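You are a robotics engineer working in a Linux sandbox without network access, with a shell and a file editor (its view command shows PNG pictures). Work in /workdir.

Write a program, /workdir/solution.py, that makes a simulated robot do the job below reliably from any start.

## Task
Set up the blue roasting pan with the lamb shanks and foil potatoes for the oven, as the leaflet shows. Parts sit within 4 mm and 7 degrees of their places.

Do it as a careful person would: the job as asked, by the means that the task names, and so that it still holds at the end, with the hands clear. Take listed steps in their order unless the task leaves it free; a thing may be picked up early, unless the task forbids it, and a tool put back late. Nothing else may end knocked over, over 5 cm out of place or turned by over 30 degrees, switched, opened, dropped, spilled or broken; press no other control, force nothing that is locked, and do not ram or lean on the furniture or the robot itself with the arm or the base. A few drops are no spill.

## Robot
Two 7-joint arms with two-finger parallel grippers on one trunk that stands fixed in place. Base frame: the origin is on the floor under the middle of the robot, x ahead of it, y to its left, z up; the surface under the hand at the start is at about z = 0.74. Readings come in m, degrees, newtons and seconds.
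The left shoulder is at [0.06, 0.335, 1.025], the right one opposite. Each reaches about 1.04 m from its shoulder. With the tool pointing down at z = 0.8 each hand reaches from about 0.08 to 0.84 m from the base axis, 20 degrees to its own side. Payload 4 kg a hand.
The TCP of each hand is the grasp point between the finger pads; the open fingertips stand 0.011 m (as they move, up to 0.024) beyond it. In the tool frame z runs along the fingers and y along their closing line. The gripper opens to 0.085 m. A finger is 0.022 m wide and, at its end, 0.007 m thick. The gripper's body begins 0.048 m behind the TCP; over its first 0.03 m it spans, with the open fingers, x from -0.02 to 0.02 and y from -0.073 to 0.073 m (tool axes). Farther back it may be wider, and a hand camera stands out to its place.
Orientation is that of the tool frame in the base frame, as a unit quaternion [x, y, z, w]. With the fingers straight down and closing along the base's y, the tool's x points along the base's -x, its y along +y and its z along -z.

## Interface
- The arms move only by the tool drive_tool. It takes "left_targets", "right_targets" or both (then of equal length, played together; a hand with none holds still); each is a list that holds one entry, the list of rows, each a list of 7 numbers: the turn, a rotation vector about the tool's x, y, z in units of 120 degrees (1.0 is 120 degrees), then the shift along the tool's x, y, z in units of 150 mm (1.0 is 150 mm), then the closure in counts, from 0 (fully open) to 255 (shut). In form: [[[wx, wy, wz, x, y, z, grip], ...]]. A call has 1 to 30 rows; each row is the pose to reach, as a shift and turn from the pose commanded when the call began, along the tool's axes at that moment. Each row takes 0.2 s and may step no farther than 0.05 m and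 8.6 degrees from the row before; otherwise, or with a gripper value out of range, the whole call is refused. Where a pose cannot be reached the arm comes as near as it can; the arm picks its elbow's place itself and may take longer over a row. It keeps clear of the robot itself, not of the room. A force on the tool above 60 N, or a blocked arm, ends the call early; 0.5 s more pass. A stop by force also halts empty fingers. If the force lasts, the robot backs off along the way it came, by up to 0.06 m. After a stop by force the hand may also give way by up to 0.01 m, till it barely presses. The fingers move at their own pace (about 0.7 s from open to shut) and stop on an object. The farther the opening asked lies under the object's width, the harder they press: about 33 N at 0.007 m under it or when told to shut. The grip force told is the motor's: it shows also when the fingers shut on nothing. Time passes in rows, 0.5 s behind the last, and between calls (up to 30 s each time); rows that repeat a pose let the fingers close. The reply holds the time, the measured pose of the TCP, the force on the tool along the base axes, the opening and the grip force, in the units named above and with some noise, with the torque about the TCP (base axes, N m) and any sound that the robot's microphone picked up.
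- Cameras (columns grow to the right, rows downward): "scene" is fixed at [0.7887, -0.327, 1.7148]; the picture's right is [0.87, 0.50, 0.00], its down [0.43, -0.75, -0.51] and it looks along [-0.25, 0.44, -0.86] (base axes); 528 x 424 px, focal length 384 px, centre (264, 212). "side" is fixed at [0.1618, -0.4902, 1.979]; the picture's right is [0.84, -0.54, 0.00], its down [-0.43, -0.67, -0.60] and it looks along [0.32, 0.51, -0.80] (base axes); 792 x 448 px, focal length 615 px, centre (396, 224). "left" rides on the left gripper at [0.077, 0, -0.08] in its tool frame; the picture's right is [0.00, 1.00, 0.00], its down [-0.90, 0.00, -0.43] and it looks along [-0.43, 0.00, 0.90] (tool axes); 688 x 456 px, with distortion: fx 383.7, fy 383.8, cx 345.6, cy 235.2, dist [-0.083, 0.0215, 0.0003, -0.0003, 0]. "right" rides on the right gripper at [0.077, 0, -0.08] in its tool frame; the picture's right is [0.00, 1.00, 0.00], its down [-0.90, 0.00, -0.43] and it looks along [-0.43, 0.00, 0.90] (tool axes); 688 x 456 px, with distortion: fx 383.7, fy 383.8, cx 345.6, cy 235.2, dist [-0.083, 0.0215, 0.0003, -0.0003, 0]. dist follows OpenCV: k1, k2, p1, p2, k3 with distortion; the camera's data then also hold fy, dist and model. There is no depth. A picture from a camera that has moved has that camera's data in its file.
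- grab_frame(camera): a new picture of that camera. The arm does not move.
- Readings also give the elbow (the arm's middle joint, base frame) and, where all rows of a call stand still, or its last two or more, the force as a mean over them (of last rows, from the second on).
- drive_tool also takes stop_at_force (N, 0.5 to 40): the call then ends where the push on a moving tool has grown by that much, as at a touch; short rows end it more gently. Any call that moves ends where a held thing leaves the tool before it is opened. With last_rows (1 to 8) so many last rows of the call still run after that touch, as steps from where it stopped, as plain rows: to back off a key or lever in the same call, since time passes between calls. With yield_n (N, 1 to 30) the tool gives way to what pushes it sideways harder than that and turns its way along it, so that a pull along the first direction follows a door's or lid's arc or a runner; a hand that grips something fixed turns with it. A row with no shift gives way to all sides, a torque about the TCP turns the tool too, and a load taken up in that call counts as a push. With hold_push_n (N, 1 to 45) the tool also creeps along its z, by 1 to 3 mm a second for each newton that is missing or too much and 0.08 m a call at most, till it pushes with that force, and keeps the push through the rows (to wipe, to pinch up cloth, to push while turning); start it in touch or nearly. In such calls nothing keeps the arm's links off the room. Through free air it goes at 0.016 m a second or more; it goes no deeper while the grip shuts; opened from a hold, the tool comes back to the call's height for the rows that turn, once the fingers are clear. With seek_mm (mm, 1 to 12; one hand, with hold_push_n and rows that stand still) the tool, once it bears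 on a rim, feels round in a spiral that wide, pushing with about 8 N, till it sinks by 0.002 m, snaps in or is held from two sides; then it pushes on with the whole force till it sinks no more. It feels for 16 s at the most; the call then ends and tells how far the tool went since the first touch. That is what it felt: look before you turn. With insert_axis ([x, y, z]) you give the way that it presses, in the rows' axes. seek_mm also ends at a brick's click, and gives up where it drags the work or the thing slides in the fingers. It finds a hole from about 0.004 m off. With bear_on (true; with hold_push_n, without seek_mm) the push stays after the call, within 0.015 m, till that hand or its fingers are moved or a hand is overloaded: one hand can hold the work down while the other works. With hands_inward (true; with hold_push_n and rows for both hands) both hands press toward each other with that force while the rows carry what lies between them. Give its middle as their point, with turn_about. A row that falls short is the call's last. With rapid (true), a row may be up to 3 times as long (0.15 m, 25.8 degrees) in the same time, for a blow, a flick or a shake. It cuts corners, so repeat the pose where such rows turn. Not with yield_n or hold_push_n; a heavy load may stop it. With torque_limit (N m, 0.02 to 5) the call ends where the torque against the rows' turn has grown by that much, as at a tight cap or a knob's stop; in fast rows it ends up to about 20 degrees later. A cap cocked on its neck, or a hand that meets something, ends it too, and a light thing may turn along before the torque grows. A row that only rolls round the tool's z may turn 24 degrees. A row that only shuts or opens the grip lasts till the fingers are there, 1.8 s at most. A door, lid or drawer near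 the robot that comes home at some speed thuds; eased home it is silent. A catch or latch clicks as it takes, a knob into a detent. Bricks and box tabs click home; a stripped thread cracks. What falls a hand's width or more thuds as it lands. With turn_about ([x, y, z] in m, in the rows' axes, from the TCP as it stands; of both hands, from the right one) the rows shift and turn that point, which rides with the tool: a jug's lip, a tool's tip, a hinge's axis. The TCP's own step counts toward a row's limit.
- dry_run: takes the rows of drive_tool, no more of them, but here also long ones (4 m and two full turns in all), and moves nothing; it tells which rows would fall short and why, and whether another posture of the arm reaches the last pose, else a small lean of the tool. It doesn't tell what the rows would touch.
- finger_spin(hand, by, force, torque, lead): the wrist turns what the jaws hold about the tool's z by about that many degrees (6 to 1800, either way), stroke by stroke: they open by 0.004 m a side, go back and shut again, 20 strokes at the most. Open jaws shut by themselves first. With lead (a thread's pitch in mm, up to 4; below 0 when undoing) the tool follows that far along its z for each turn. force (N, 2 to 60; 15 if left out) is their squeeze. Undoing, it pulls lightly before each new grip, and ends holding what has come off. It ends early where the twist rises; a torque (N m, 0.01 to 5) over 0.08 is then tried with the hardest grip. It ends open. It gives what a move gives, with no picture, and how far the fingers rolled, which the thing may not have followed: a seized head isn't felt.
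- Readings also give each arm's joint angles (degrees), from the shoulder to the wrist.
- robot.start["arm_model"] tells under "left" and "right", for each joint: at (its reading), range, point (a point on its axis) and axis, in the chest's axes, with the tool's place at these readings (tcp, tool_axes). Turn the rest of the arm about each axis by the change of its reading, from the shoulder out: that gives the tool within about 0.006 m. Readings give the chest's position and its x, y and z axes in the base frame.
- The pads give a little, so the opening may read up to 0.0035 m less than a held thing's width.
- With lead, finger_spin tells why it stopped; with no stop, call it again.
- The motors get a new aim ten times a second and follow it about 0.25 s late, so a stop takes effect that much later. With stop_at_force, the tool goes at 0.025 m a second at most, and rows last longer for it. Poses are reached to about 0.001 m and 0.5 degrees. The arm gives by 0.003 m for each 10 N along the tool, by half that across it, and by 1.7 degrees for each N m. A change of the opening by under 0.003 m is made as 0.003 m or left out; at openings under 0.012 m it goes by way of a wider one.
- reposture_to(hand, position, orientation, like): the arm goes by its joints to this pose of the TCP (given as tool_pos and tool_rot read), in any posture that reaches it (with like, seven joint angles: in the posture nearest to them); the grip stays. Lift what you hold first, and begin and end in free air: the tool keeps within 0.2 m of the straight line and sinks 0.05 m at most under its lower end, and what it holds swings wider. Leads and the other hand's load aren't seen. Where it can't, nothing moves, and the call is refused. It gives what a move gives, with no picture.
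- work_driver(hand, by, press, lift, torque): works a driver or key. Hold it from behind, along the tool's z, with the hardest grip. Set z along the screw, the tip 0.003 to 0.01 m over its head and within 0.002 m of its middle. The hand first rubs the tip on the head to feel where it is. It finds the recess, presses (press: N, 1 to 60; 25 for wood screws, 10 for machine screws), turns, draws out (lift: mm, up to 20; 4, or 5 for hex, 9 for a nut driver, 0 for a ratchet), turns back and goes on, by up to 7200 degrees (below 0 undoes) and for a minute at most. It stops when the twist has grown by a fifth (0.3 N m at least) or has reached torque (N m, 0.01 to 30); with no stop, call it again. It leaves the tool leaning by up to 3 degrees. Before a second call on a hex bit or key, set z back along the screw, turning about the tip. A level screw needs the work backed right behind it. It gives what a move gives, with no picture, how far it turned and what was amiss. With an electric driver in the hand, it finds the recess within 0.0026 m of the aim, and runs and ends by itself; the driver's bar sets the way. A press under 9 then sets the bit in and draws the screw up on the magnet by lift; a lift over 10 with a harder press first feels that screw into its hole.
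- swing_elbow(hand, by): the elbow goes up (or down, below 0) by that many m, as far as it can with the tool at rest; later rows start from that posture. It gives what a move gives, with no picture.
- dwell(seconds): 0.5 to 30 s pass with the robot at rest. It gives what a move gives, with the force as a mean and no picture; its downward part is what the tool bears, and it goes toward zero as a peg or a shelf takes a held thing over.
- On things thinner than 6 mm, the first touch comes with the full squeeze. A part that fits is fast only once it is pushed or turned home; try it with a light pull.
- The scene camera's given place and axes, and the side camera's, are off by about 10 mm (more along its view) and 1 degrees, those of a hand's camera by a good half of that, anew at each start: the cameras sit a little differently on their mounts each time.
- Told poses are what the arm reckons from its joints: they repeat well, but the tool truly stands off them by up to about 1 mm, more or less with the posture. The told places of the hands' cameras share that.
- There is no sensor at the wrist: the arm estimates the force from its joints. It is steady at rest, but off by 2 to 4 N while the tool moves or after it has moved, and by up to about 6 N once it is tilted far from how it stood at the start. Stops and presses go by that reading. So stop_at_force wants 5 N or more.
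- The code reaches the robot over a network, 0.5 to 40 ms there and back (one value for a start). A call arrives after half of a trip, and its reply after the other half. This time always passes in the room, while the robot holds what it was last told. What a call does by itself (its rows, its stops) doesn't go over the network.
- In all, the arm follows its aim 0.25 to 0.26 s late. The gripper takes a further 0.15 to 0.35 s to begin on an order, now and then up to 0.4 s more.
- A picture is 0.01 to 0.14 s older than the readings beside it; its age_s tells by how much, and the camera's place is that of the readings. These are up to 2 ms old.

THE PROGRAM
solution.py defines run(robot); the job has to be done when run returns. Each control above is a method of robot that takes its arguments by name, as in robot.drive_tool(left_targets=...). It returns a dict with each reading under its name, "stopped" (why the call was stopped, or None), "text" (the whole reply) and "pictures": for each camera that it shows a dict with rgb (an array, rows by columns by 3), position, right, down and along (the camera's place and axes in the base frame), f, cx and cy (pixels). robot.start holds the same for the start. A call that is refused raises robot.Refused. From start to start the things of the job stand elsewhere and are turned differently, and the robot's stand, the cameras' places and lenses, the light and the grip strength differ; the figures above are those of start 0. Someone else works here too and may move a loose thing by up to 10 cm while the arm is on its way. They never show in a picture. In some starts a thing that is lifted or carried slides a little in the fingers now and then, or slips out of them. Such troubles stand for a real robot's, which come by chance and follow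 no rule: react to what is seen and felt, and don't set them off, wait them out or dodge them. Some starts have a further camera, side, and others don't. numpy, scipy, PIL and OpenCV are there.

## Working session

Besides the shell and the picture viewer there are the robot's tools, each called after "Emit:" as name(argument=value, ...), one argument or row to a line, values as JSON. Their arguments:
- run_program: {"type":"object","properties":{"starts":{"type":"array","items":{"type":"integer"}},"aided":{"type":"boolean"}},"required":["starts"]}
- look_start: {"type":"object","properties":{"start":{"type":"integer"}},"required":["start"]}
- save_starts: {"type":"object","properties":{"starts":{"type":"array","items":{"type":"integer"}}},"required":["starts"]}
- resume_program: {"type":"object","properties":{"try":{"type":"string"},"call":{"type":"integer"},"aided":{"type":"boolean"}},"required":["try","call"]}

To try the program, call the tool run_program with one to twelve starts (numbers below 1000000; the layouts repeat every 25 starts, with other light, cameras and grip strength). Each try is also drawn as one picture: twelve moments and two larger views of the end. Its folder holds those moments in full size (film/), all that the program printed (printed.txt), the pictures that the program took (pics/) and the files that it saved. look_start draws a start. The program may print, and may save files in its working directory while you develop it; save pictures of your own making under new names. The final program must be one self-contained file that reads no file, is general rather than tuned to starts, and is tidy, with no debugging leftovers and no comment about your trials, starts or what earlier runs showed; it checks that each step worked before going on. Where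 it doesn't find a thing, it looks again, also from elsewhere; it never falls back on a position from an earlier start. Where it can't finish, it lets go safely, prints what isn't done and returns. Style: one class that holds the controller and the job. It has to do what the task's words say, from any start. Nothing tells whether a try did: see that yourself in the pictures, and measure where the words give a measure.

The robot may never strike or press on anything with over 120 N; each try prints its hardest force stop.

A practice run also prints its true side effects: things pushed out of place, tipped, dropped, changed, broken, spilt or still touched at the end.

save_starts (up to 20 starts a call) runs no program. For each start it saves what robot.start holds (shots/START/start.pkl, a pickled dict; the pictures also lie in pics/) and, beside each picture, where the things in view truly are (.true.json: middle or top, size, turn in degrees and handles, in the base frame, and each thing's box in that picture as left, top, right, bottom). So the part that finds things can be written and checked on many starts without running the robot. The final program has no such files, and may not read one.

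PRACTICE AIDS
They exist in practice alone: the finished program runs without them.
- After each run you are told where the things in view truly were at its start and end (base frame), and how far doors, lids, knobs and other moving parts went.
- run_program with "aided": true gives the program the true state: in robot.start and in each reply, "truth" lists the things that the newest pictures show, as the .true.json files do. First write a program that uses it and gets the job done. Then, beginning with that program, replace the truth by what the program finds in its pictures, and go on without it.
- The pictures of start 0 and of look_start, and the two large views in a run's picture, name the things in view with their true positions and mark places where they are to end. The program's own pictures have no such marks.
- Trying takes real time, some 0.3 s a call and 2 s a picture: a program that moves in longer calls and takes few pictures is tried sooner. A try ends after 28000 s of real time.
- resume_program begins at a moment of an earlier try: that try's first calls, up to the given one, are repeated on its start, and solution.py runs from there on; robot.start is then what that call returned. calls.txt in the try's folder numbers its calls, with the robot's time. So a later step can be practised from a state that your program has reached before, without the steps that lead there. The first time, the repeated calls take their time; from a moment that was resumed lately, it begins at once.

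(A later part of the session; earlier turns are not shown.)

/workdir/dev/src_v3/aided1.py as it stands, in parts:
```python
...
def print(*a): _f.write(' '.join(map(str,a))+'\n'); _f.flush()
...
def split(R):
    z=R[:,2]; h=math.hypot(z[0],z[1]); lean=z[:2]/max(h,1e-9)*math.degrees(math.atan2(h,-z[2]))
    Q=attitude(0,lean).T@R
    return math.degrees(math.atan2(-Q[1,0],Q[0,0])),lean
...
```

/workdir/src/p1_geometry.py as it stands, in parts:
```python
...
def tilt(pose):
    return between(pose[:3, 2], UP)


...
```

Emit:
run_program(
  starts=[308,314,316,319,405,409,411,414,416,422,423,424],
  aided=true,
)

```text
start 308: the program ran to its end; ended at 366 s after 210 calls; force stops 0; side effects: none; picture: runs/028_start308/film.png
truly, at the start (base frame, m): pan divider middle [0.433, 0.552, 0.762], turned -111.0 degrees; bone rest middle [0.457, 0.728, 0.761], turned 119.0 degrees; potato rack middle [0.864, 0.132, 0.768], turned -102.0 degrees; lamb shank middle [0.664, 0.767, 0.779], turned 22.0 degrees; lamb shank middle [0.694, 0.651, 0.779], turned -3.0 degrees; foil-wrapped potato middle [0.44, 0.233, 0.764], turned -142.0 degrees; foil-wrapped potato middle [0.567, 0.04, 0.764], turned 148.0 degrees; foil-wrapped potato middle [0.664, 0.131, 0.764], turned 101.0 degrees; foil-wrapped potato middle [0.475, 0.389, 0.764], turned -54.0 degrees; flame ring middle [0.58, -0.12, 0.746], turned -90.0 degrees; gas knob middle [0.513, -0.21, 0.752], turned -90.0 degrees; gas jet middle [0.515, -0.27, 0.749], turned -90.0 degrees
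truly, at the end (base frame, m): pan divider middle [0.681, 0.416, 0.767], turned -90.0 degrees; bone rest middle [0.726, 0.491, 0.766], turned 90.0 degrees; potato rack middle [0.682, 0.338, 0.773], turned -90.0 degrees; lamb shank middle [0.679, 0.524, 0.774], turned 0.0 degrees; lamb shank middle [0.679, 0.458, 0.774], turned 1.0 degrees; foil-wrapped potato middle [0.632, 0.304, 0.773], turned 180.0 degrees; foil-wrapped potato middle [0.632, 0.37, 0.773], turned 180.0 degrees; foil-wrapped potato middle [0.728, 0.372, 0.773], turned -177.0 degrees; foil-wrapped potato middle [0.729, 0.304, 0.773], turned 176.0 degrees; inner crown middle [0.513, -0.397, 0.748], turned -90.0 degrees; flame cap middle [0.508, -0.483, 0.747], turned -90.0 degrees; blue roasting pan middle [0.68, 0.415, 0.766], turned -90.0 degrees; gas knob middle [0.513, -0.21, 0.752], turned -90.0 degrees
The pan is set up as the leaflet shows.

start 314: the program ran to its end; ended at 377 s after 213 calls; force stops 0; side effects: none; picture: runs/028_start314/film.png
truly, at the start (base frame, m): pan divider middle [0.563, 0.418, 0.762], turned 172.0 degrees; bone rest middle [0.464, 0.536, 0.761], turned -163.0 degrees; potato rack middle [0.886, 0.101, 0.768], turned 124.0 degrees; lamb shank middle [0.763, 0.708, 0.779], turned 16.0 degrees; lamb shank middle [0.544, 0.716, 0.769], turned -116.0 degrees; foil-wrapped potato middle [0.686, 0.022, 0.764], turned -62.0 degrees; foil-wrapped potato middle [0.652, 0.123, 0.764], turned 11.0 degrees; foil-wrapped potato middle [0.507, -0.004, 0.764], turned 167.0 degrees; foil-wrapped potato middle [0.45, 0.425, 0.764], turned 131.0 degrees; flame cap middle [0.558, -0.483, 0.747], turned -90.0 degrees; inner crown middle [0.563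, -0.397, 0.748], turned -90.0 degrees; pot support middle [0.619, -0.629, 0.787], turned -90.0 degrees; blue roasting pan middle [0.73, 0.415, 0.766], turned -90.0 degrees; ring cover middle [0.666, -0.515, 0.746], turned -90.0 degrees; pot support middle [0.665, -0.629, 0.787], turned -90.0 degrees; gas jet middle [0.565, -0.27, 0.749], turned -90.0 degrees
truly, at the end (base frame, m): pan divider middle [0.73, 0.415, 0.767], turned 90.0 degrees; bone rest middle [0.776, 0.492, 0.766], turned -90.0 degrees; potato rack middle [0.731, 0.338, 0.773], turned 90.0 degrees; lamb shank middle [0.731, 0.525, 0.774], turned 0.0 degrees; lamb shank middle [0.731, 0.458, 0.774], turned 0.0 degrees; foil-wrapped potato middle [0.682, 0.37, 0.773], turned 0.0 degrees; foil-wrapped potato middle [0.779, 0.371, 0.773], turned 0.0 degrees; foil-wrapped potato middle [0.779, 0.304, 0.773], turned 178.0 degrees; foil-wrapped potato middle [0.683, 0.305, 0.773], turned -2.0 degrees; inner crown middle [0.563, -0.397, 0.748], turned -90.0 degrees; blue roasting pan middle [0.73, 0.415, 0.766], turned -90.0 degrees; gas jet middle [0.565, -0.27, 0.749], turned -90.0 degrees; gas knob middle [0.563, -0.21, 0.752], turned -90.0 degrees
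The pan is set up as the leaflet shows.

start 316: the program ran to its end; ended at 748 s after 291 calls; force stops 0; side effects: roast pan was pushed out of place; picture: runs/028_start316/film.png
truly, at the start (base frame, m): pan divider middle [0.438, 0.314, 0.762], turned -177.0 degrees; bone rest middle [0.498, 0.614, 0.761], turned 78.0 degrees; potato rack middle [0.895, 0.05, 0.768], turned 94.0 degrees; lamb shank middle [0.754, 0.755, 0.77], turned 0.0 degrees; lamb shank middle [0.415, 0.477, 0.769], turned -6.0 degrees; foil-wrapped potato middle [0.49, 0.152, 0.764], turned -35.0 degrees; foil-wrapped potato middle [0.452, -0.049, 0.764], turned 103.0 degrees; foil-wrapped potato middle [0.61, 0.14, 0.764], turned -158.0 degrees; foil-wrapped potato middle [0.554, -0.012, 0.764], turned 21.0 degrees; flame ring middle [0.58, -0.17, 0.746], turned -90.0 degrees; gas knob middle [0.513, -0.26, 0.752], turned -90.0 degrees; spill dish middle [0.736, -0.163, 0.749], turned -90.0 degrees; gas jet middle [0.515, -0.32, 0.749], turned -90.0 degrees; blue roasting pan middle [0.68, 0.365, 0.766], turned -90.0 degrees; gas ring body middle [0.702, -0.375, 0.778], turned -90.0 degrees
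truly, at the end (base frame, m): pan divider middle [0.596, 0.374, 0.753], turned 79.0 degrees; bone rest middle [0.495, 0.615, 0.761], turned 76.0 degrees; potato rack middle [0.895, 0.05, 0.768], turned 94.0 degrees; lamb shank middle [0.754, 0.755, 0.77], turned 0.0 degrees; lamb shank middle [0.399, 0.482, 0.769], turned -3.0 degrees; foil-wrapped potato middle [0.49, 0.152, 0.764], turned -35.0 degrees; foil-wrapped potato middle [0.452, -0.049, 0.764], turned 103.0 degrees; foil-wrapped potato middle [0.61, 0.14, 0.764], turned -158.0 degrees; foil-wrapped potato middle [0.554, -0.012, 0.764], turned 21.0 degrees; blue roasting pan middle [0.573, 0.395, 0.766], turned -100.0 degrees; gas jet middle [0.515, -0.32, 0.749], turned -90.0 degrees; flame cap middle [0.508, -0.533, 0.747], turned -90.0 degrees; gas knob middle [0.513, -0.26, 0.752], turned -90.0 degrees
Cannot go on: the divider will not go into its place
Not done: the divider is not in its place at (0, 0) mm from the pan's middle.
Not done: the rest is not in its place at (46, 76) mm from the pan's middle.
Not done: the rack is not in its place at (0, -77) mm from the pan's middle.
Not done: the shank is not in its place at (0, 109) mm from the pan's middle.
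Not done: the shank is not in its place at (0, 43) mm from the pan's middle.
Not done: the potato is not in its place at (48, -110) mm from the pan's middle.
Not done: the potato is not in its place at (-48, -110) mm from the pan's middle.
Not done: the potato is not in its place at (48, -44) mm from the pan's middle.
Not done: the potato is not in its place at (-48, -44) mm from the pan's middle.

start 319: the program ran to its end; ended at 370 s after 198 calls; force stops 0; side effects: none; picture: runs/028_start319/film.png
truly, at the start (base frame, m): pan divider middle [0.409, 0.596, 0.762], turned 8.0 degrees; bone rest middle [0.527, 0.45, 0.761], turned 109.0 degrees; potato rack middle [0.848, 0.116, 0.768], turned 18.0 degrees; lamb shank middle [0.706, 0.758, 0.779], turned 6.0 degrees; lamb shank middle [0.709, 0.666, 0.779], turned -1.0 degrees; foil-wrapped potato middle [0.683, 0.163, 0.764], turned -19.0 degrees; foil-wrapped potato middle [0.483, 0.038, 0.764], turned 2.0 degrees; foil-wrapped potato middle [0.523, 0.163, 0.764], turned 160.0 degrees; foil-wrapped potato middle [0.463, 0.283, 0.764], turned 76.0 degrees; flame cap middle [0.558, -0.483, 0.747], turned -90.0 degrees; inner crown middle [0.563, -0.397, 0.748], turned -90.0 degrees; ring cover middle [0.666, -0.515, 0.746], turned -90.0 degrees; pot support middle [0.619, -0.629, 0.787], turned -90.0 degrees; gas jet middle [0.565, -0.27, 0.749], turned -90.0 degrees; pot support middle [0.665, -0.629, 0.787], turned -90.0 degrees; gas ring body middle [0.752, -0.325, 0.778], turned -90.0 degrees
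truly, at the end (base frame, m): pan divider middle [0.731, 0.415, 0.767], turned -90.0 degrees; bone rest middle [0.776, 0.492, 0.766], turned -90.0 degrees; potato rack middle [0.732, 0.339, 0.773], turned 91.0 degrees; lamb shank middle [0.731, 0.458, 0.774], turned 1.0 degrees; lamb shank middle [0.731, 0.524, 0.774], turned 0.0 degrees; foil-wrapped potato middle [0.683, 0.371, 0.773], turned -2.0 degrees; foil-wrapped potato middle [0.681, 0.306, 0.773], turned 0.0 degrees; foil-wrapped potato middle [0.778, 0.305, 0.773], turned 178.0 degrees; foil-wrapped potato middle [0.778, 0.372, 0.773], turned -2.0 degrees; flame cap middle [0.558, -0.483, 0.747], turned -90.0 degrees; blue roasting pan middle [0.73, 0.415, 0.766], turned -90.0 degrees; gas knob middle [0.563, -0.21, 0.752], turned -90.0 degrees
The pan is set up as the leaflet shows.

start 405: the program ran to its end; ended at 385 s after 218 calls; force stops 0; side effects: none; picture: runs/028_start405/film.png
truly, at the start (base frame, m): pan divider middle [0.417, 0.308, 0.762], turned -79.0 degrees; bone rest middle [0.425, 0.517, 0.761], turned -97.0 degrees; potato rack middle [0.853, 0.073, 0.768], turned -94.0 degrees; lamb shank middle [0.556, 0.7, 0.779], turned 177.0 degrees; lamb shank middle [0.665, 0.605, 0.779], turned -2.0 degrees; foil-wrapped potato middle [0.433, 0.221, 0.764], turned -29.0 degrees; foil-wrapped potato middle [0.647, 0.117, 0.764], turned 153.0 degrees; foil-wrapped potato middle [0.503, -0.051, 0.764], turned -72.0 degrees; foil-wrapped potato middle [0.411, 0.086, 0.764], turned -124.0 degrees; red meat board middle [0.664, 0.651, 0.745], turned -89.0 degrees; blue roasting pan middle [0.68, 0.365, 0.766], turned -90.0 degrees; flame ring middle [0.58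, -0.17, 0.746], turned -90.0 degrees; gas knob middle [0.513, -0.26, 0.752], turned -90.0 degrees
truly, at the end (base frame, m): pan divider middle [0.681, 0.365, 0.767], turned -90.0 degrees; bone rest middle [0.726, 0.441, 0.766], turned -90.0 degrees; potato rack middle [0.68, 0.288, 0.773], turned -90.0 degrees; lamb shank middle [0.68, 0.407, 0.774], turned 0.0 degrees; lamb shank middle [0.681, 0.474, 0.774], turned 0.0 degrees; foil-wrapped potato middle [0.729, 0.256, 0.773], turned -1.0 degrees; foil-wrapped potato middle [0.727, 0.32, 0.773], turned -179.0 degrees; foil-wrapped potato middle [0.633, 0.32, 0.773], turned -3.0 degrees; foil-wrapped potato middle [0.633, 0.253, 0.773], turned 179.0 degrees; inner crown middle [0.513, -0.447, 0.748], turned -90.0 degrees; blue roasting pan middle [0.68, 0.365, 0.766], turned -90.0 degrees; flame cap middle [0.508, -0.533, 0.747], turned -90.0 degrees; gas knob middle [0.513, -0.26, 0.752], turned -90.0 degrees
The pan is set up as the leaflet shows.

start 409: the program ran to its end; ended at 364 s after 198 calls; force stops 0; side effects: none; picture: runs/028_start409/film.png
truly, at the start (base frame, m): pan divider middle [0.454, 0.551, 0.762], turned -156.0 degrees; bone rest middle [0.453, 0.731, 0.761], turned 8.0 degrees; potato rack middle [0.882, 0.186, 0.768], turned -91.0 degrees; lamb shank middle [0.627, 0.856, 0.771], turned 178.0 degrees; lamb shank middle [0.693, 0.701, 0.779], turned -3.0 degrees; foil-wrapped potato middle [0.54, 0.23, 0.764], turned 97.0 degrees; foil-wrapped potato middle [0.479, 0.062, 0.764], turned 170.0 degrees; foil-wrapped potato middle [0.412, 0.383, 0.764], turned 37.0 degrees; foil-wrapped potato middle [0.613, 0.116, 0.764], turned 50.0 degrees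; flame ring middle [0.58, -0.07, 0.746], turned -90.0 degrees; gas knob middle [0.513, -0.16, 0.752], turned -90.0 degrees; blue roasting pan middle [0.68, 0.465, 0.766], turned -90.0 degrees; red meat board middle [0.693, 0.746, 0.745], turned -90.0 degrees; gas jet middle [0.515, -0.22, 0.749], turned -90.0 degrees
truly, at the end (base frame, m): pan divider middle [0.68, 0.465, 0.767], turned 90.0 degrees; bone rest middle [0.725, 0.541, 0.766], turned 90.0 degrees; potato rack middle [0.68, 0.388, 0.773], turned -90.0 degrees; lamb shank middle [0.678, 0.509, 0.774], turned 1.0 degrees; lamb shank middle [0.679, 0.575, 0.774], turned 1.0 degrees; foil-wrapped potato middle [0.632, 0.355, 0.773], turned 0.0 degrees; foil-wrapped potato middle [0.632, 0.42, 0.773], turned -179.0 degrees; foil-wrapped potato middle [0.729, 0.355, 0.773], turned 0.0 degrees; foil-wrapped potato middle [0.729, 0.422, 0.773], turned -2.0 degrees; blue roasting pan middle [0.68, 0.465, 0.766], turned -90.0 degrees
The pan is set up as the leaflet shows.

start 411: the program ran to its end; ended at 514 s after 301 calls; force stops 0; side effects: none; picture: runs/028_start411/film.png
truly, at the start (base frame, m): pan divider middle [0.501, 0.398, 0.762], turned -146.0 degrees; bone rest middle [0.504, 0.565, 0.761], turned -91.0 degrees; potato rack middle [0.886, -0.041, 0.768], turned -90.0 degrees; lamb shank middle [0.729, 0.642, 0.779], turned -2.0 degrees; lamb shank middle [0.713, 0.547, 0.779], turned -3.0 degrees; foil-wrapped potato middle [0.516, 0.157, 0.764], turned 2.0 degrees; foil-wrapped potato middle [0.457, 0.244, 0.764], turned -5.0 degrees; foil-wrapped potato middle [0.609, -0.059, 0.764], turned -27.0 degrees; foil-wrapped potato middle [0.709, -0.007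, 0.764], turned 92.0 degrees; flame ring middle [0.63, -0.22, 0.746], turned -90.0 degrees; blue roasting pan middle [0.73, 0.315, 0.766], turned -90.0 degrees; gas knob middle [0.563, -0.31, 0.752], turned -90.0 degrees; red meat board middle [0.713, 0.593, 0.745], turned -90.0 degrees; gas jet middle [0.565, -0.37, 0.749], turned -90.0 degrees; spill dish middle [0.786, -0.213, 0.749], turned -90.0 degrees
truly, at the end (base frame, m): pan divider middle [0.731, 0.315, 0.767], turned -90.0 degrees; bone rest middle [0.776, 0.392, 0.766], turned -90.0 degrees; potato rack middle [0.731, 0.239, 0.773], turned -90.0 degrees; lamb shank middle [0.731, 0.425, 0.774], turned 1.0 degrees; lamb shank middle [0.73, 0.358, 0.774], turned 0.0 degrees; foil-wrapped potato middle [0.682, 0.204, 0.773], turned 1.0 degrees; foil-wrapped potato middle [0.777, 0.203, 0.773], turned 3.0 degrees; foil-wrapped potato middle [0.682, 0.271, 0.773], turned 1.0 degrees; foil-wrapped potato middle [0.78, 0.271, 0.773], turned -180.0 degrees; blue roasting pan middle [0.73, 0.315, 0.766], turned -90.0 degrees
The pan is set up as the leaflet shows.

start 414: the program ran to its end; ended at 347 s after 196 calls; force stops 0; side effects: none; picture: runs/028_start414/film.png
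truly, at the start (base frame, m): pan divider middle [0.563, 0.417, 0.762], turned 172.0 degrees; bone rest middle [0.464, 0.536, 0.761], turned -163.0 degrees; potato rack middle [0.886, 0.101, 0.768], turned 124.0 degrees; lamb shank middle [0.763, 0.708, 0.779], turned 15.0 degrees; lamb shank middle [0.544, 0.716, 0.769], turned -116.0 degrees; foil-wrapped potato middle [0.686, 0.022, 0.764], turned -62.0 degrees; foil-wrapped potato middle [0.652, 0.123, 0.764], turned 11.0 degrees; foil-wrapped potato middle [0.507, -0.004, 0.764], turned 167.0 degrees; foil-wrapped potato middle [0.45, 0.425, 0.764], turned 131.0 degrees; blue roasting pan middle [0.73, 0.415, 0.766], turned -90.0 degrees; red meat board middle [0.743, 0.697, 0.745], turned -90.0 degrees; flame ring middle [0.63, -0.12, 0.746], turned -90.0 degrees; gas knob middle [0.563, -0.21, 0.752], turned -90.0 degrees; gas jet middle [0.565, -0.27, 0.749], turned -90.0 degrees
truly, at the end (base frame, m): pan divider middle [0.73, 0.415, 0.767], turned 90.0 degrees; bone rest middle [0.776, 0.491, 0.766], turned -90.0 degrees; potato rack middle [0.732, 0.339, 0.773], turned 90.0 degrees; lamb shank middle [0.729, 0.524, 0.774], turned 0.0 degrees; lamb shank middle [0.732, 0.457, 0.774], turned 0.0 degrees; foil-wrapped potato middle [0.683, 0.37, 0.773], turned -3.0 degrees; foil-wrapped potato middle [0.778, 0.372, 0.773], turned 1.0 degrees; foil-wrapped potato middle [0.777, 0.304, 0.773], turned -180.0 degrees; foil-wrapped potato middle [0.682, 0.304, 0.773], turned 2.0 degrees; inner crown middle [0.563, -0.397, 0.748], turned -90.0 degrees; flame cap middle [0.558, -0.483, 0.747], turned -90.0 degrees; blue roasting pan middle [0.73, 0.415, 0.766], turned -90.0 degrees; gas jet middle [0.565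, -0.27, 0.749], turned -90.0 degrees; gas knob middle [0.563, -0.21, 0.752], turned -90.0 degrees; pot support middle [0.619, -0.629, 0.787], turned -90.0 degrees
The pan is set up as the leaflet shows.

start 416: the program ran to its end; ended at 676 s after 360 calls; force stops 0; side effects: none; picture: runs/028_start416/film.png
truly, at the start (base frame, m): pan divider middle [0.438, 0.314, 0.762], turned -177.0 degrees; bone rest middle [0.497, 0.614, 0.761], turned 78.0 degrees; potato rack middle [0.895, 0.05, 0.768], turned 94.0 degrees; lamb shank middle [0.753, 0.755, 0.77], turned 0.0 degrees; lamb shank middle [0.415, 0.477, 0.769], turned -6.0 degrees; foil-wrapped potato middle [0.49, 0.152, 0.764], turned -35.0 degrees; foil-wrapped potato middle [0.452, -0.049, 0.764], turned 103.0 degrees; foil-wrapped potato middle [0.61, 0.141, 0.764], turned -158.0 degrees; foil-wrapped potato middle [0.554, -0.012, 0.764], turned 21.0 degrees; flame ring middle [0.58, -0.17, 0.746], turned -90.0 degrees; gas knob middle [0.513, -0.26, 0.752], turned -90.0 degrees; blue roasting pan middle [0.68, 0.365, 0.766], turned -90.0 degrees; gas jet middle [0.515, -0.32, 0.749], turned -90.0 degrees
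truly, at the end (base frame, m): pan divider middle [0.432, 0.326, 0.762], turned -86.0 degrees; bone rest middle [0.724, 0.437, 0.766], turned 91.0 degrees; potato rack middle [0.682, 0.28, 0.773], turned 91.0 degrees; lamb shank middle [0.457, 0.404, 0.769], turned 0.0 degrees; lamb shank middle [0.678, 0.469, 0.774], turned 1.0 degrees; foil-wrapped potato middle [0.49, 0.152, 0.764], turned -35.0 degrees; foil-wrapped potato middle [0.452, -0.049, 0.764], turned 103.0 degrees; foil-wrapped potato middle [0.61, 0.141, 0.764], turned -158.0 degrees; foil-wrapped potato middle [0.554, -0.012, 0.764], turned 21.0 degrees; inner crown middle [0.513, -0.447, 0.748], turned -90.0 degrees; blue roasting pan middle [0.68, 0.359, 0.766], turned -89.0 degrees; gas jet middle [0.515, -0.32, 0.749], turned -90.0 degrees; flame cap middle [0.508, -0.533, 0.747], turned -90.0 degrees; gas knob middle [0.513, -0.26, 0.752], turned -90.0 degrees
Cannot go on: the divider will not go into its place
Not done: the divider is not in its place at (0, 0) mm from the pan's middle.
Not done: the rest is not in its place at (46, 76) mm from the pan's middle.
Not done: the rack is not in its place at (0, -77) mm from the pan's middle.
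Not done: the shank is not in its place at (0, 109) mm from the pan's middle.
Not done: the shank is not in its place at (0, 43) mm from the pan's middle.
Not done: the potato is not in its place at (48, -110) mm from the pan's middle.
Not done: the potato is not in its place at (-48, -110) mm from the pan's middle.
Not done: the potato is not in its place at (48, -44) mm from the pan's middle.
Not done: the potato is not in its place at (-48, -44) mm from the pan's middle.

start 422: the program ran to its end; ended at 510 s after 298 calls; force stops 0; side effects: none; picture: runs/028_start422/film.png
truly, at the start (base frame, m): pan divider middle [0.466, 0.437, 0.762], turned -24.0 degrees; bone rest middle [0.569, 0.795, 0.761], turned -94.0 degrees; potato rack middle [0.916, 0.159, 0.768], turned -163.0 degrees; lamb shank middle [0.741, 0.804, 0.779], turned 4.0 degrees; lamb shank middle [0.462, 0.756, 0.769], turned 129.0 degrees; foil-wrapped potato middle [0.541, 0.277, 0.764], turned 112.0 degrees; foil-wrapped potato middle [0.589, 0.084, 0.764], turned 161.0 degrees; foil-wrapped potato middle [0.761, 0.223, 0.764], turned 26.0 degrees; foil-wrapped potato middle [0.728, 0.094, 0.764], turned 84.0 degrees; blue roasting pan middle [0.73, 0.465, 0.766], turned -90.0 degrees; gas knob middle [0.563, -0.16, 0.752], turned -90.0 degrees; flame ring middle [0.63, -0.07, 0.746], turned -90.0 degrees; gas jet middle [0.565, -0.22, 0.749], turned -90.0 degrees; red meat board middle [0.74, 0.758, 0.745], turned -90.0 degrees
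truly, at the end (base frame, m): pan divider middle [0.731, 0.466, 0.767], turned -90.0 degrees; bone rest middle [0.776, 0.542, 0.766], turned -90.0 degrees; potato rack middle [0.731, 0.388, 0.773], turned -90.0 degrees; lamb shank middle [0.729, 0.573, 0.774], turned 0.0 degrees; lamb shank middle [0.73, 0.508, 0.774], turned 1.0 degrees; foil-wrapped potato middle [0.683, 0.357, 0.773], turned 0.0 degrees; foil-wrapped potato middle [0.778, 0.354, 0.773], turned 180.0 degrees; foil-wrapped potato middle [0.778, 0.421, 0.773], turned -3.0 degrees; foil-wrapped potato middle [0.682, 0.421, 0.773], turned -3.0 degrees; blue roasting pan middle [0.729, 0.465, 0.766], turned -90.0 degrees
The pan is set up as the leaflet shows.

start 423: the program ran to its end; ended at 362 s after 208 calls; force stops 0; side effects: none; picture: runs/028_start423/film.png
truly, at the start (base frame, m): pan divider middle [0.587, 0.306, 0.762], turned 5.0 degrees; bone rest middle [0.522, 0.391, 0.761], turned 100.0 degrees; potato rack middle [0.87, -0.007, 0.768], turned 90.0 degrees; lamb shank middle [0.509, 0.537, 0.769], turned -177.0 degrees; lamb shank middle [0.683, 0.672, 0.779], turned -5.0 degrees; foil-wrapped potato middle [0.505, 0.226, 0.764], turned 121.0 degrees; foil-wrapped potato middle [0.504, -0.102, 0.764], turned -87.0 degrees; foil-wrapped potato middle [0.685, 0.023, 0.764], turned 163.0 degrees; foil-wrapped potato middle [0.528, 0.021, 0.764], turned 160.0 degrees; blue roasting pan middle [0.73, 0.315, 0.766], turned -90.0 degrees; flame ring middle [0.63, -0.22, 0.746], turned -90.0 degrees; gas knob middle [0.563, -0.31, 0.752], turned -90.0 degrees; red meat board middle [0.743, 0.597, 0.745], turned -90.0 degrees; gas jet middle [0.565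, -0.37, 0.749], turned -90.0 degrees
truly, at the end (base frame, m): pan divider middle [0.73, 0.315, 0.767], turned 90.0 degrees; bone rest middle [0.776, 0.391, 0.766], turned -90.0 degrees; potato rack middle [0.731, 0.237, 0.773], turned 90.0 degrees; lamb shank middle [0.73, 0.358, 0.774], turned 1.0 degrees; lamb shank middle [0.729, 0.423, 0.774], turned 0.0 degrees; foil-wrapped potato middle [0.777, 0.204, 0.773], turned 179.0 degrees; foil-wrapped potato middle [0.682, 0.27, 0.773], turned -1.0 degrees; foil-wrapped potato middle [0.683, 0.203, 0.773], turned 180.0 degrees; foil-wrapped potato middle [0.778, 0.271, 0.773], turned -179.0 degrees; blue roasting pan middle [0.73, 0.315, 0.766], turned -90.0 degrees
The pan is set up as the leaflet shows.

start 424: the program ran to its end; ended at 381 s after 202 calls; force stops 0; side effects: none; picture: runs/028_start424/film.png
truly, at the start (base frame, m): pan divider middle [0.547, 0.325, 0.762], turned 10.0 degrees; bone rest middle [0.429, 0.426, 0.761], turned -159.0 degrees; potato rack middle [0.908, -0.023, 0.768], turned 73.0 degrees; lamb shank middle [0.735, 0.652, 0.779], turned 1.0 degrees; lamb shank middle [0.484, 0.656, 0.769], turned 119.0 degrees; foil-wrapped potato middle [0.662, -0.068, 0.764], turned 146.0 degrees; foil-wrapped potato middle [0.49, 0.01, 0.764], turned -9.0 degrees; foil-wrapped potato middle [0.6, 0.078, 0.764], turned 5.0 degrees; foil-wrapped potato middle [0.439, 0.252, 0.764], turned 152.0 degrees; blue roasting pan middle [0.73, 0.315, 0.766], turned -90.0 degrees
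truly, at the end (base frame, m): pan divider middle [0.73, 0.316, 0.767], turned 90.0 degrees; bone rest middle [0.776, 0.391, 0.766], turned -90.0 degrees; potato rack middle [0.732, 0.238, 0.773], turned 90.0 degrees; lamb shank middle [0.73, 0.425, 0.774], turned 0.0 degrees; lamb shank middle [0.731, 0.359, 0.774], turned 0.0 degrees; foil-wrapped potato middle [0.682, 0.27, 0.773], turned 179.0 degrees; foil-wrapped potato middle [0.778, 0.271, 0.773], turned 0.0 degrees; foil-wrapped potato middle [0.683, 0.204, 0.773], turned 1.0 degrees; foil-wrapped potato middle [0.777, 0.204, 0.773], turned 180.0 degrees; gas jet middle [0.565, -0.37, 0.749], turned -90.0 degrees; inner crown middle [0.563, -0.497, 0.748], turned -90.0 degrees; blue roasting pan middle [0.73, 0.315, 0.766], turned -90.0 degrees; gas knob middle [0.563, -0.31, 0.752], turned -90.0 degrees; flame cap middle [0.558, -0.583, 0.747], turned -90.0 degrees
The pan is set up as the leaflet shows.
```

```bash
cd /workdir; grep -v "refresh\|held thing" runs/028_start316/dev.txt | cut -c1-165 | sed -n '11,75p'
```

```text
 25 t=43 top -0.462 0.406 [('rack', '[ 215.2 -314.8   23.6] 4.0'), ('shank', '[ 72.8 390.4  23.4] 1.0'), ('shank', '[-264.9  111.5   24. ] -6.3'), ('potato', '[ -69.
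 25 t=43 == seat divider (0, 0, 22) try 1 cpu 13
 27 t=60     see divider8 1 1.0 [-242.4  -50.5   16.7] 93.7 m0.88 other 0.63 TRUE-off [-0.5 -0.6  0.3] -1 tilt 0
 27 t=60     refine divider8 1 [-242.4  -50.4   17. ] 93.7 m0.88 TRUE-off [-0.5 -0.6  0. ] -1 tilt 0
 27 t=60 take divider8 c8 d0 x0 w3 o20 r20 (0,0) -> [ 0.  0. 22.] -179.7
 30 t=66     close_in divider8 1 [-241.6  -50.9   16.7] 93.7 m0.81 TRUE-off [-0.   0.2  0.3] -1 tilt 0
 30 t=66     close_in divider8 2 [-241.9  -50.7   17. ] 93.6 m0.78 TRUE-off [-0.2 -0.1  0. ] -1 tilt 0
 33 t=70   took 0.003 TRUE-off [-0.9 -0.3 -0.6] -0 tilt 0
 35 t=75   carried 0.003 [ -0.1  -0.1 116. ] 0.1 TRUE-off [-1.2 -0.2 -0.9] -0 tilt 1
      ! 36 stopped in row 4 (left hand): the force on the tool changed by as much as was asked; the commanded pose now lies on the row's line, as far along as the to
      ! 37 the left tool went since the first touch: [0.0054, -0.0066, 0.0007]
 37 t=87   BLOCKED [ 6.8 -6.3 23.7] [10.8, 2.9, 3.4] 0.0033 TRUE-off [-7.2  7.  24. ] -0 tilt 14
 39 t=92   carried 0.003 [-242.   -50.5  114.7] -86.6 TRUE-off [-0.5 -0.1  0.4] -0 tilt 13
 41 t=97   lowered [ 0.4 -0.1 -0.7] [0.4, -1.8, 7.1] 0.003 TRUE-off [-1.2 -0.1  0. ] 0 tilt 0
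 43 t=101   released 0.02 TRUE-off [242.   50.8  -5. ] -86 tilt 0
 46 t=107     see divider8 1 1.0 [-242.3  -52.    16.5] 94.0 m0.88 other 0.67 TRUE-off [-0.  -0.5  0.5] -0 tilt 0
 46 t=107     refine divider8 1 [-242.3  -51.9   17. ] 94.0 m0.88 TRUE-off [-0.  -0.5  0. ] -0 tilt 0
 46 t=107 == seat divider (0, 0, 22) try 2 cpu 15
 46 t=107 take divider8 c12 d0 x0 w3 o20 r20 (-10,0) -> [ 0.  0. 22.] -179.7
 49 t=113     close_in divider8 1 [-242.3  -51.7   17.2] 94.1 m0.78 TRUE-off [-0.3 -0.5 -0.2] -0 tilt 0
 49 t=113     close_in divider8 2 [-242.3  -51.8   17. ] 94.1 m0.82 TRUE-off [-0.2 -0.5  0. ] -0 tilt 0
 52 t=118   took 0.003 TRUE-off [ 0.1 -0.6  0.1] 0 tilt 0
 54 t=122   carried 0.003 [  4.1  -1.5 114.1] -0.1 TRUE-off [ 0.8  0.4 -0.3] 0 tilt 0
      ! 55 stopped in row 4 (left hand): the force on the tool changed by as much as was asked; the commanded pose now lies on the row's line, as far along as the to
      ! 56 the left tool went since the first touch: [0.0013, 0.0097, -0.0005]
 56 t=139   BLOCKED [ 1.8 10.2 22.5] [-0.3, -1.6, 8.1] 0.0033 TRUE-off [-0.3 -9.1 23. ] 6 tilt 14
 58 t=144   carried 0.003 [-241.8  -54.5  115.8] -86.0 TRUE-off [ 1.4 -0.4  1. ] -0 tilt 14
 60 t=149   lowered [ 0.3 -0.1 -1.4] [0.8, -2.4, 4.3] 0.003 TRUE-off [-0.2 -0.5  0. ] -0 tilt 0
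 62 t=152   released 0.02 TRUE-off [242.   50.8  -5. ] -86 tilt 0
 65 t=158     see divider8 1 1.0 [-242.4  -51.4   16.6] 94.6 m0.88 other 0.62 TRUE-off [-0.5 -0.6  0.4] -1 tilt 0
 65 t=158     refine divider8 1 [-242.4  -51.4   17. ] 94.6 m0.88 TRUE-off [-0.6 -0.6  0. ] -1 tilt 0
 65 t=158 == seat divider (0, 0, 22) try 3 cpu 16
 65 t=158 take divider8 c12 d0 x0 w3 o20 r20 (10,0) -> [ 0.  0. 22.] -179.7
 68 t=165     close_in divider8 1 [-242.6  -52.1   17. ] 94.6 m0.82 TRUE-off [ 0.1 -0.8  0. ] -1 tilt 0
 68 t=165     close_in divider8 2 [-242.5  -51.8   17. ] 94.6 m0.83 TRUE-off [-0.2 -0.7  0. ] -1 tilt 0
 71 t=169   took 0.003 TRUE-off [-1.   0.5 -0.3] 0 tilt 0
 73 t=174   carried 0.003 [ -2.8  -0.7 114.2] -0.2 TRUE-off [-0.9  0.2 -0.4] 0 tilt 0
      ! 74 stopped in row 4 (left hand): the force on the tool changed by as much as was asked; the commanded pose now lies on the row's line, as far along as the to
      ! 75 the left tool went since the first touch: [0.0087, 0.0048, 0.0006]
 75 t=191   BLOCKED [ 9.1  4.6 23.7] [-5.0, -0.2, 8.9] 0.003 TRUE-off [-9.2 -4.  25. ] 2 tilt 15
 77 t=195   carried 0.003 [-242.4  -48.1  115.6] -85.4 TRUE-off [-0.7 -0.3  1.2] 0 tilt 14
 79 t=201   lowered [-0.   1.  -1.1] [-1.1, -2.2, 4.3] 0.003 TRUE-off [-0.2 -0.7  0. ] 0 tilt 0
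 81 t=204   released 0.02 TRUE-off [243.   50.8  -5. ] -85 tilt 0
 84 t=210     see divider8 1 1.0 [-242.9  -51.5   16.6] 94.8 m0.87 other 0.61 TRUE-off [-0.4 -0.1  0.4] 0 tilt 0
 84 t=210     refine divider8 1 [-242.9  -51.6   17. ] 94.8 m0.87 TRUE-off [-0.4 -0.1  0. ] 0 tilt 0
 84 t=210 == seat divider (0, 0, 22) try 4 cpu 17
 84 t=210 take divider8 c16 d0 x0 w3 o20 r20 (20,0) -> [ 0.  0. 22.] -179.7
 87 t=217     close_in divider8 1 [-242.8  -51.6   16.7] 94.9 m0.83 TRUE-off [-0.3 -0.   0.3] 0 tilt 0
 87 t=217     close_in divider8 2 [-242.9  -51.5   17. ] 94.9 m0.85 TRUE-off [-0.4 -0.1  0. ] 0 tilt 0
 90 t=221   took 0.003 TRUE-off [0.5 0.5 0.3] 0 tilt 0
 92 t=226   carried 0.003 [ -6.   -0.3 114.3] 0.0 TRUE-off [1.  0.5 0.7] 0 tilt 1
      ! 93 stopped in row 4 (left hand): the force on the tool changed by as much as was asked; the commanded pose now lies on the row's line, as far along as the to
      ! 94 the left tool went since the first touch: [0.0042, -0.0046, 0.0002]
 94 t=247   BLOCKED [ 4.5 -4.6 23.1] [6.8, 0.6, 7.3] 0.003 TRUE-off [-3.2  4.9 24. ] -0 tilt 14
 96 t=251   carried 0.003 [-243.2  -46.   114.5] -85.1 TRUE-off [1.3 0.  0.5] 0 tilt 13
 98 t=257   lowered [ 0.2  0.3 -1.6] [-1.0, 0.5, 3.3] 0.003 TRUE-off [ 0.6 -0.2  0. ] 0 tilt 0
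100 t=260   released 0.02 TRUE-off [243.   49.8  -5. ] -85 tilt 0
103 t=266     see divider8 1 1.0 [-242.7  -50.6   16.6] 94.7 m0.88 other 0.67 TRUE-off [-0.3  0.1  0.4] 0 tilt 0
103 t=266     refine divider8 1 [-242.7  -50.6   17. ] 94.7 m0.88 TRUE-off [-0.3  0.1  0. ] 0 tilt 0
103 t=266 == seat divider (0, 0, 22) try 5 cpu 18
103 t=266 take divider8 c20 d0 x0 w3 o20 r20 (30,0) -> [ 0.  0. 22.] -179.7
106 t=274     close_in divider8 1 [-243.4  -50.6   16.9] 94.8 m0.85 TRUE-off [-0.4 -0.6  0.1] 0 tilt 0
106 t=274     close_in divider8 2 [-243.1  -50.6   17. ] 94.8 m0.83 TRUE-off [-0.4 -0.3  0. ] 0 tilt 0
109 t=278   took 0.003 TRUE-off [-1.4  0.4  0.3] 0 tilt 0
110 t=280   SLIPPED 0.0 [-243.7  -41.1  108.8] -85.5 TRUE-off [ -0.8  -0.  -76.1] -1 tilt 0
```

View /workdir/runs/028_start316/film.png

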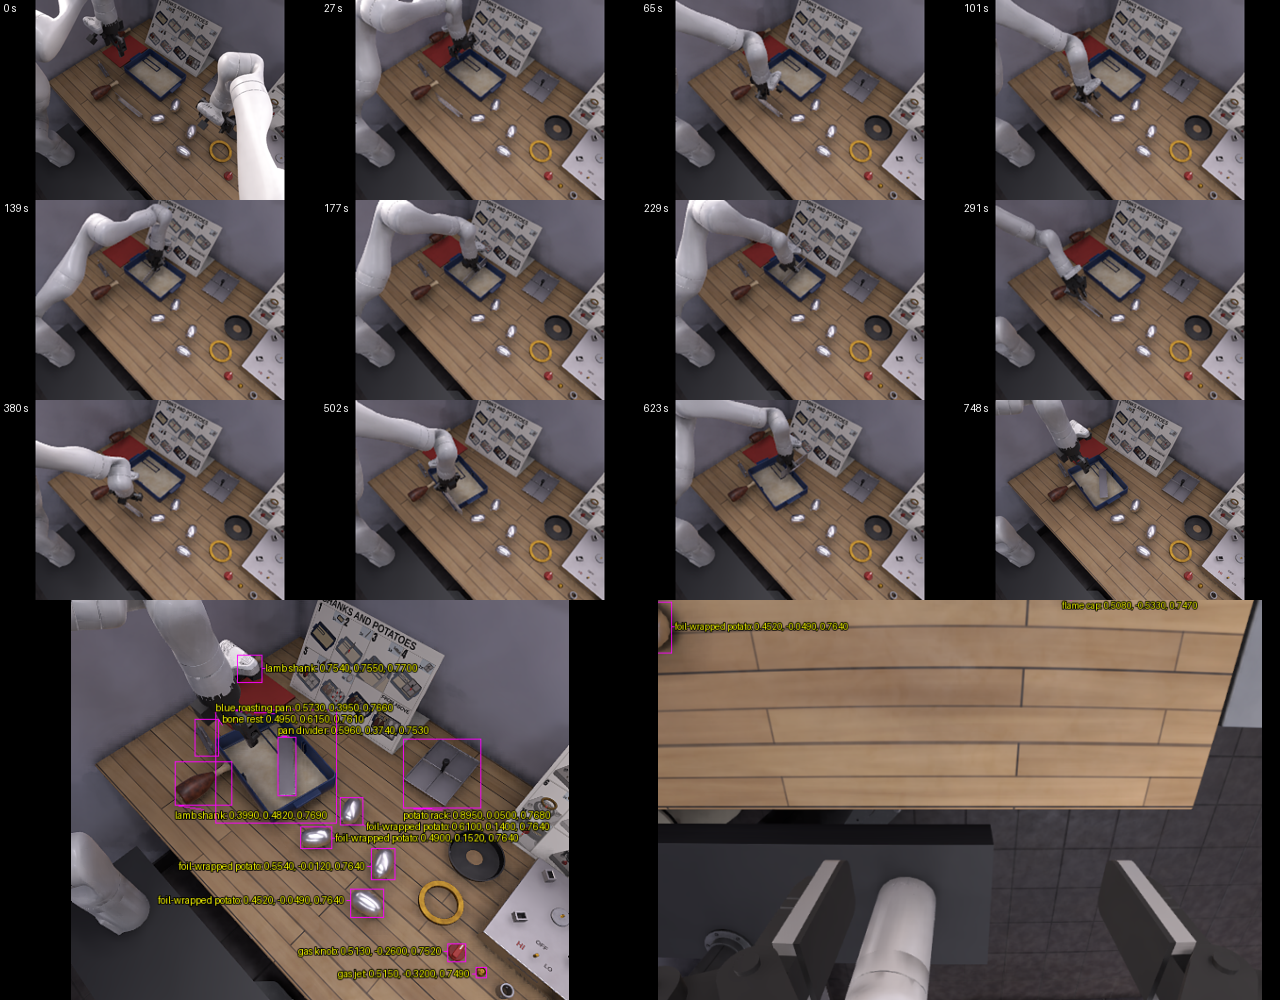

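```bash
cd /workdir; head -1 runs/028_start316/dev.txt; head -1 runs/028_start416/dev.txt; cat > dev/t_block.py <<'EOF'
import glob,re,sys,collections
C=collections.Counter()
for f in sorted(glob.glob('/workdir/runs/*/dev.txt')):
    run=f.split('/')[3]
    if int(run[:3])<int(sys.argv[1]): continue
    L=open(f).read().split('\n'); kind=None; n=0
    pe=re.search(r'\] (\S+) TRUE-off \[(.*?)\]',L[0])
    for l in L:
        m=re.search(r'take ([a-z]+)\d .*-> \[(.*?)\]',l)
        if m: kind=m[1]; g=list(map(float,m[2].split())); inpan=abs(g[0])<60 and abs(g[1])<120; seek=''; car=''
        if kind in('divider','rack','rest') and inpan:
            if 'carried' in l and not car: car=l.split('TRUE-off')[-1]
            if 'since the first touch' in l: seek=l.split(':')[-1]
            if 'lowered' in l or 'BLOCKED' in l:
                C[kind,'BLOCKED' in l,bool(seek)]+=1
                if (seek or 'BLOCKED' in l):
                    n+=1
                    if n<3: print(run,kind,'pan',pe and pe[1],pe and pe[2][:10],'| hand',car,'| seek',seek,'|',re.sub(r'.*(lowered|BLOCKED) (\[.*?\]).*(tilt.*)',r'\1 \2 \3',l))
                kind=None
print(C)
EOF
python3 dev/t_block.py 14
```

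```text
 13 t=30 pan [679.8 364.9] 0.26 TRUE-off [ 0.2  0.1 21. ] -0 tilt 0 mount [0.8 5.8 1.7]
 13 t=30 pan [680.  364.8] 0.37 TRUE-off [ 0.   0.2 21. ] -0 tilt 0 mount [ 5.9 -0.1  9.3]
014_start18 divider pan -0.09  0.3 -0.4  | hand  [-1.2  0.4  0.8] 0 tilt 0 | seek  [0.0076, -0.006, 0.0005] | BLOCKED [ 8.9 -6.6 22.7] tilt 14
014_start18 rack pan -0.09  0.3 -0.4  | hand  [ 2.2 -0.2 -4.8] -4 tilt 2 | seek  [-0.0006, 0.0004, -0.0014] | lowered [3.4 0.4 2.9] tilt 0
014_start9 divider pan 0.17  0.2 -0.   | hand  [ 0.5 -0.1 -1. ] -0 tilt 0 | seek  [0.0073, 0.0085, -0.0012] | BLOCKED [ 8.1  8.5 22.6] tilt 14
018_start12 rest pan 0.27  0.6  0.4  | hand  [ 1.5  0.6 -0.4] -0 tilt 0 | seek  [0.002, -0.0001, -0.0001] | lowered [ 2.8 -0.6  0.3] tilt 1
018_start18 rack pan 0.23  0.4 -0.2  | hand  [ 0.8 -0.3 -3.3] -3 tilt 0 | seek  [-0.0005, -0.0005, -0.0014] | lowered [-0.3 -0.6  2.1] tilt 0
018_start9 divider pan 0.08  0.3  0.1  | hand  [ 0.7 -0.3 -6.2] -0 tilt 0 | seek  [0.0021, 0.0012, -0.0041] | lowered [3.2 1.4 1.9] tilt 0
019_start9 rack pan 0.04  0.3  0.1  | hand  [ 1.1 -0.5 -0.3] 0 tilt 1 | seek  [-0.0013, -0.0019, -0.0036] | lowered [-0.6 -1.4  1.3] tilt 0
021_start119 divider pan 0.12  0.2 -0.2  | hand  [-1.6 -0.1 -0.5] -0 tilt 0 | seek  [-0.0014, -0.0062, -0.0008] | BLOCKED [-1.4 -5.7 21.9] tilt 14
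021_start119 divider pan 0.12  0.2 -0.2  | hand  [-1.1 -0.8  0.1] -0 tilt 1 | seek  [0.0001, 0.0025, -0.0026] | BLOCKED [-0.5  3.  21.6] tilt 14
021_start123 rack pan -0.43 -0.3 -0.9  | hand  [ 0.2  0.2 -2.7] -0 tilt 6 | seek  [-0.0014, -0.0007, -0.0013] | lowered [-0.7 -0.4  1.4] tilt 0
023_start119 rest pan 0.08  0.5 -0.6  | hand  [-0.7 -0.5 -0. ] 0 tilt 1 | seek  [-0.0015, -0.001, 0.0002] | lowered [-1.3 -2.2  0.4] tilt 2
024_start200 rack pan 0.07 -0.4 -0.9  | hand  [ 2.9 -0.1 -6.7] -0 tilt 1 | seek  [0.0, 0.001, -0.0011] | lowered [-0.3  1.   5. ] tilt 0
024_start213 divider pan -0.23  0.2 -0.8  | hand  [ 1.2  0.9 -0.5] 1 tilt 0 | seek  [-0.0078, 0.0057, -0.001] | BLOCKED [-8.5  5.9 23.5] tilt 14
024_start221 rest pan 0.25  0.3  0.4  | hand  [ 0.1  0.1 -4.6] 0 tilt 0 | seek  [-0.0003, -0.0009, -0.0006] | lowered [-0.3 -1.3  3.6] tilt 0
026_start306 rack pan -0.32  0.4 -0.5  | hand  [ 0.5  1.5 -3.4] -2 tilt 2 | seek  [-0.0047, -0.0026, -0.0026] | BLOCKED [-4.1 -2.8 24.3] tilt 24
026_start312 rest pan 0.28  0.4 -0.5  | hand  [-1.  -0.3 -2.3] -0 tilt 0 | seek  [-0.0004, 0.0005, -0.0001] | lowered [-0.1  0.6  2.7] tilt 0
026_start316 rack pan 0.39  0.4 -0.4  | hand  [-1.5 -0.5 -4.2] -3 tilt 1 | seek  [0.0009, 0.0014, -0.001] | lowered [3.1 1.5 2.7] tilt 0
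026_start320 rest pan -0.39  0.   0.2  | hand  [-0.6 -0.6 -0.1] 0 tilt 0 | seek  [-0.0001, 0.0012, -0.0002] | lowered [-0.3  1.7 -0.4] tilt 0
026_start323 divider pan -0.26  0.  -0.1  | hand  [-1.  -0.   0.5] 0 tilt 0 | seek  [0.0073, -0.0067, 0.0002] | BLOCKED [ 8.5 -6.4 22. ] tilt 14
028_start316 divider pan 0.26  0.2  0.1  | hand  [-1.2 -0.2 -0.9] -0 tilt 1 | seek  [0.0054, -0.0066, 0.0007] | BLOCKED [ 6.8 -6.3 23.7] tilt 14
028_start316 divider pan 0.26  0.2  0.1  | hand  [ 0.8  0.4 -0.3] 0 tilt 0 | seek  [0.0013, 0.0097, -0.0005] | BLOCKED [ 1.8 10.2 22.5] tilt 14
028_start319 rack pan 0.08  0.3 -0.1  | hand  [ 0.1  0.1 -2.7] -0 tilt 0 | seek  [0.0012, 0.0002, -0.001] | lowered [2.  0.3 1.6] tilt 0
028_start411 rack pan -0.09 -0.1 -0.1  | hand  [-2.7  1.3 -3. ] -2 tilt 1 | seek  [0.0041, 0.0016, -0.001] | lowered [4.6 1.2 2.2] tilt 0
028_start416 divider pan 0.37  0.   0.2  | hand  [-0.7 -0.4  0.9] 1 tilt 0 | seek  [-0.0008, 0.0033, -0.0359] | lowered [-0.1  3.9  4.7] tilt 3
028_start416 divider pan 0.37  0.   0.2  | hand  [0.1 0.2 0.9] -0 tilt 4 | seek  [0.0019, -0.0016, -0.0134] | BLOCKED [ 2.2 -1.6 26.9] tilt 8
028_start422 divider pan 0.05  0.6  0.3  | hand  [1.1 0.4 0.4] -0 tilt 1 | seek  [0.0069, -0.0066, 0.0005] | BLOCKED [ 7.7 -6.6 22.9] tilt 14
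028_start424 divider pan -0.08  0.8 -0.3  | hand  [0.  0.3 0.5] -0 tilt 0 | seek  [-0.0003, -0.0027, -0.0043] | BLOCKED [-1.4 -2.8 20.3] tilt 14
Counter({('divider', False, False): 53, ('rest', False, False): 50, ('rack', False, False): 48, ('divider', True, True): 28, ('rack', False, True): 8, ('rest', False, True): 5, ('divider', False, True): 3, ('rack', True, True): 1})
```

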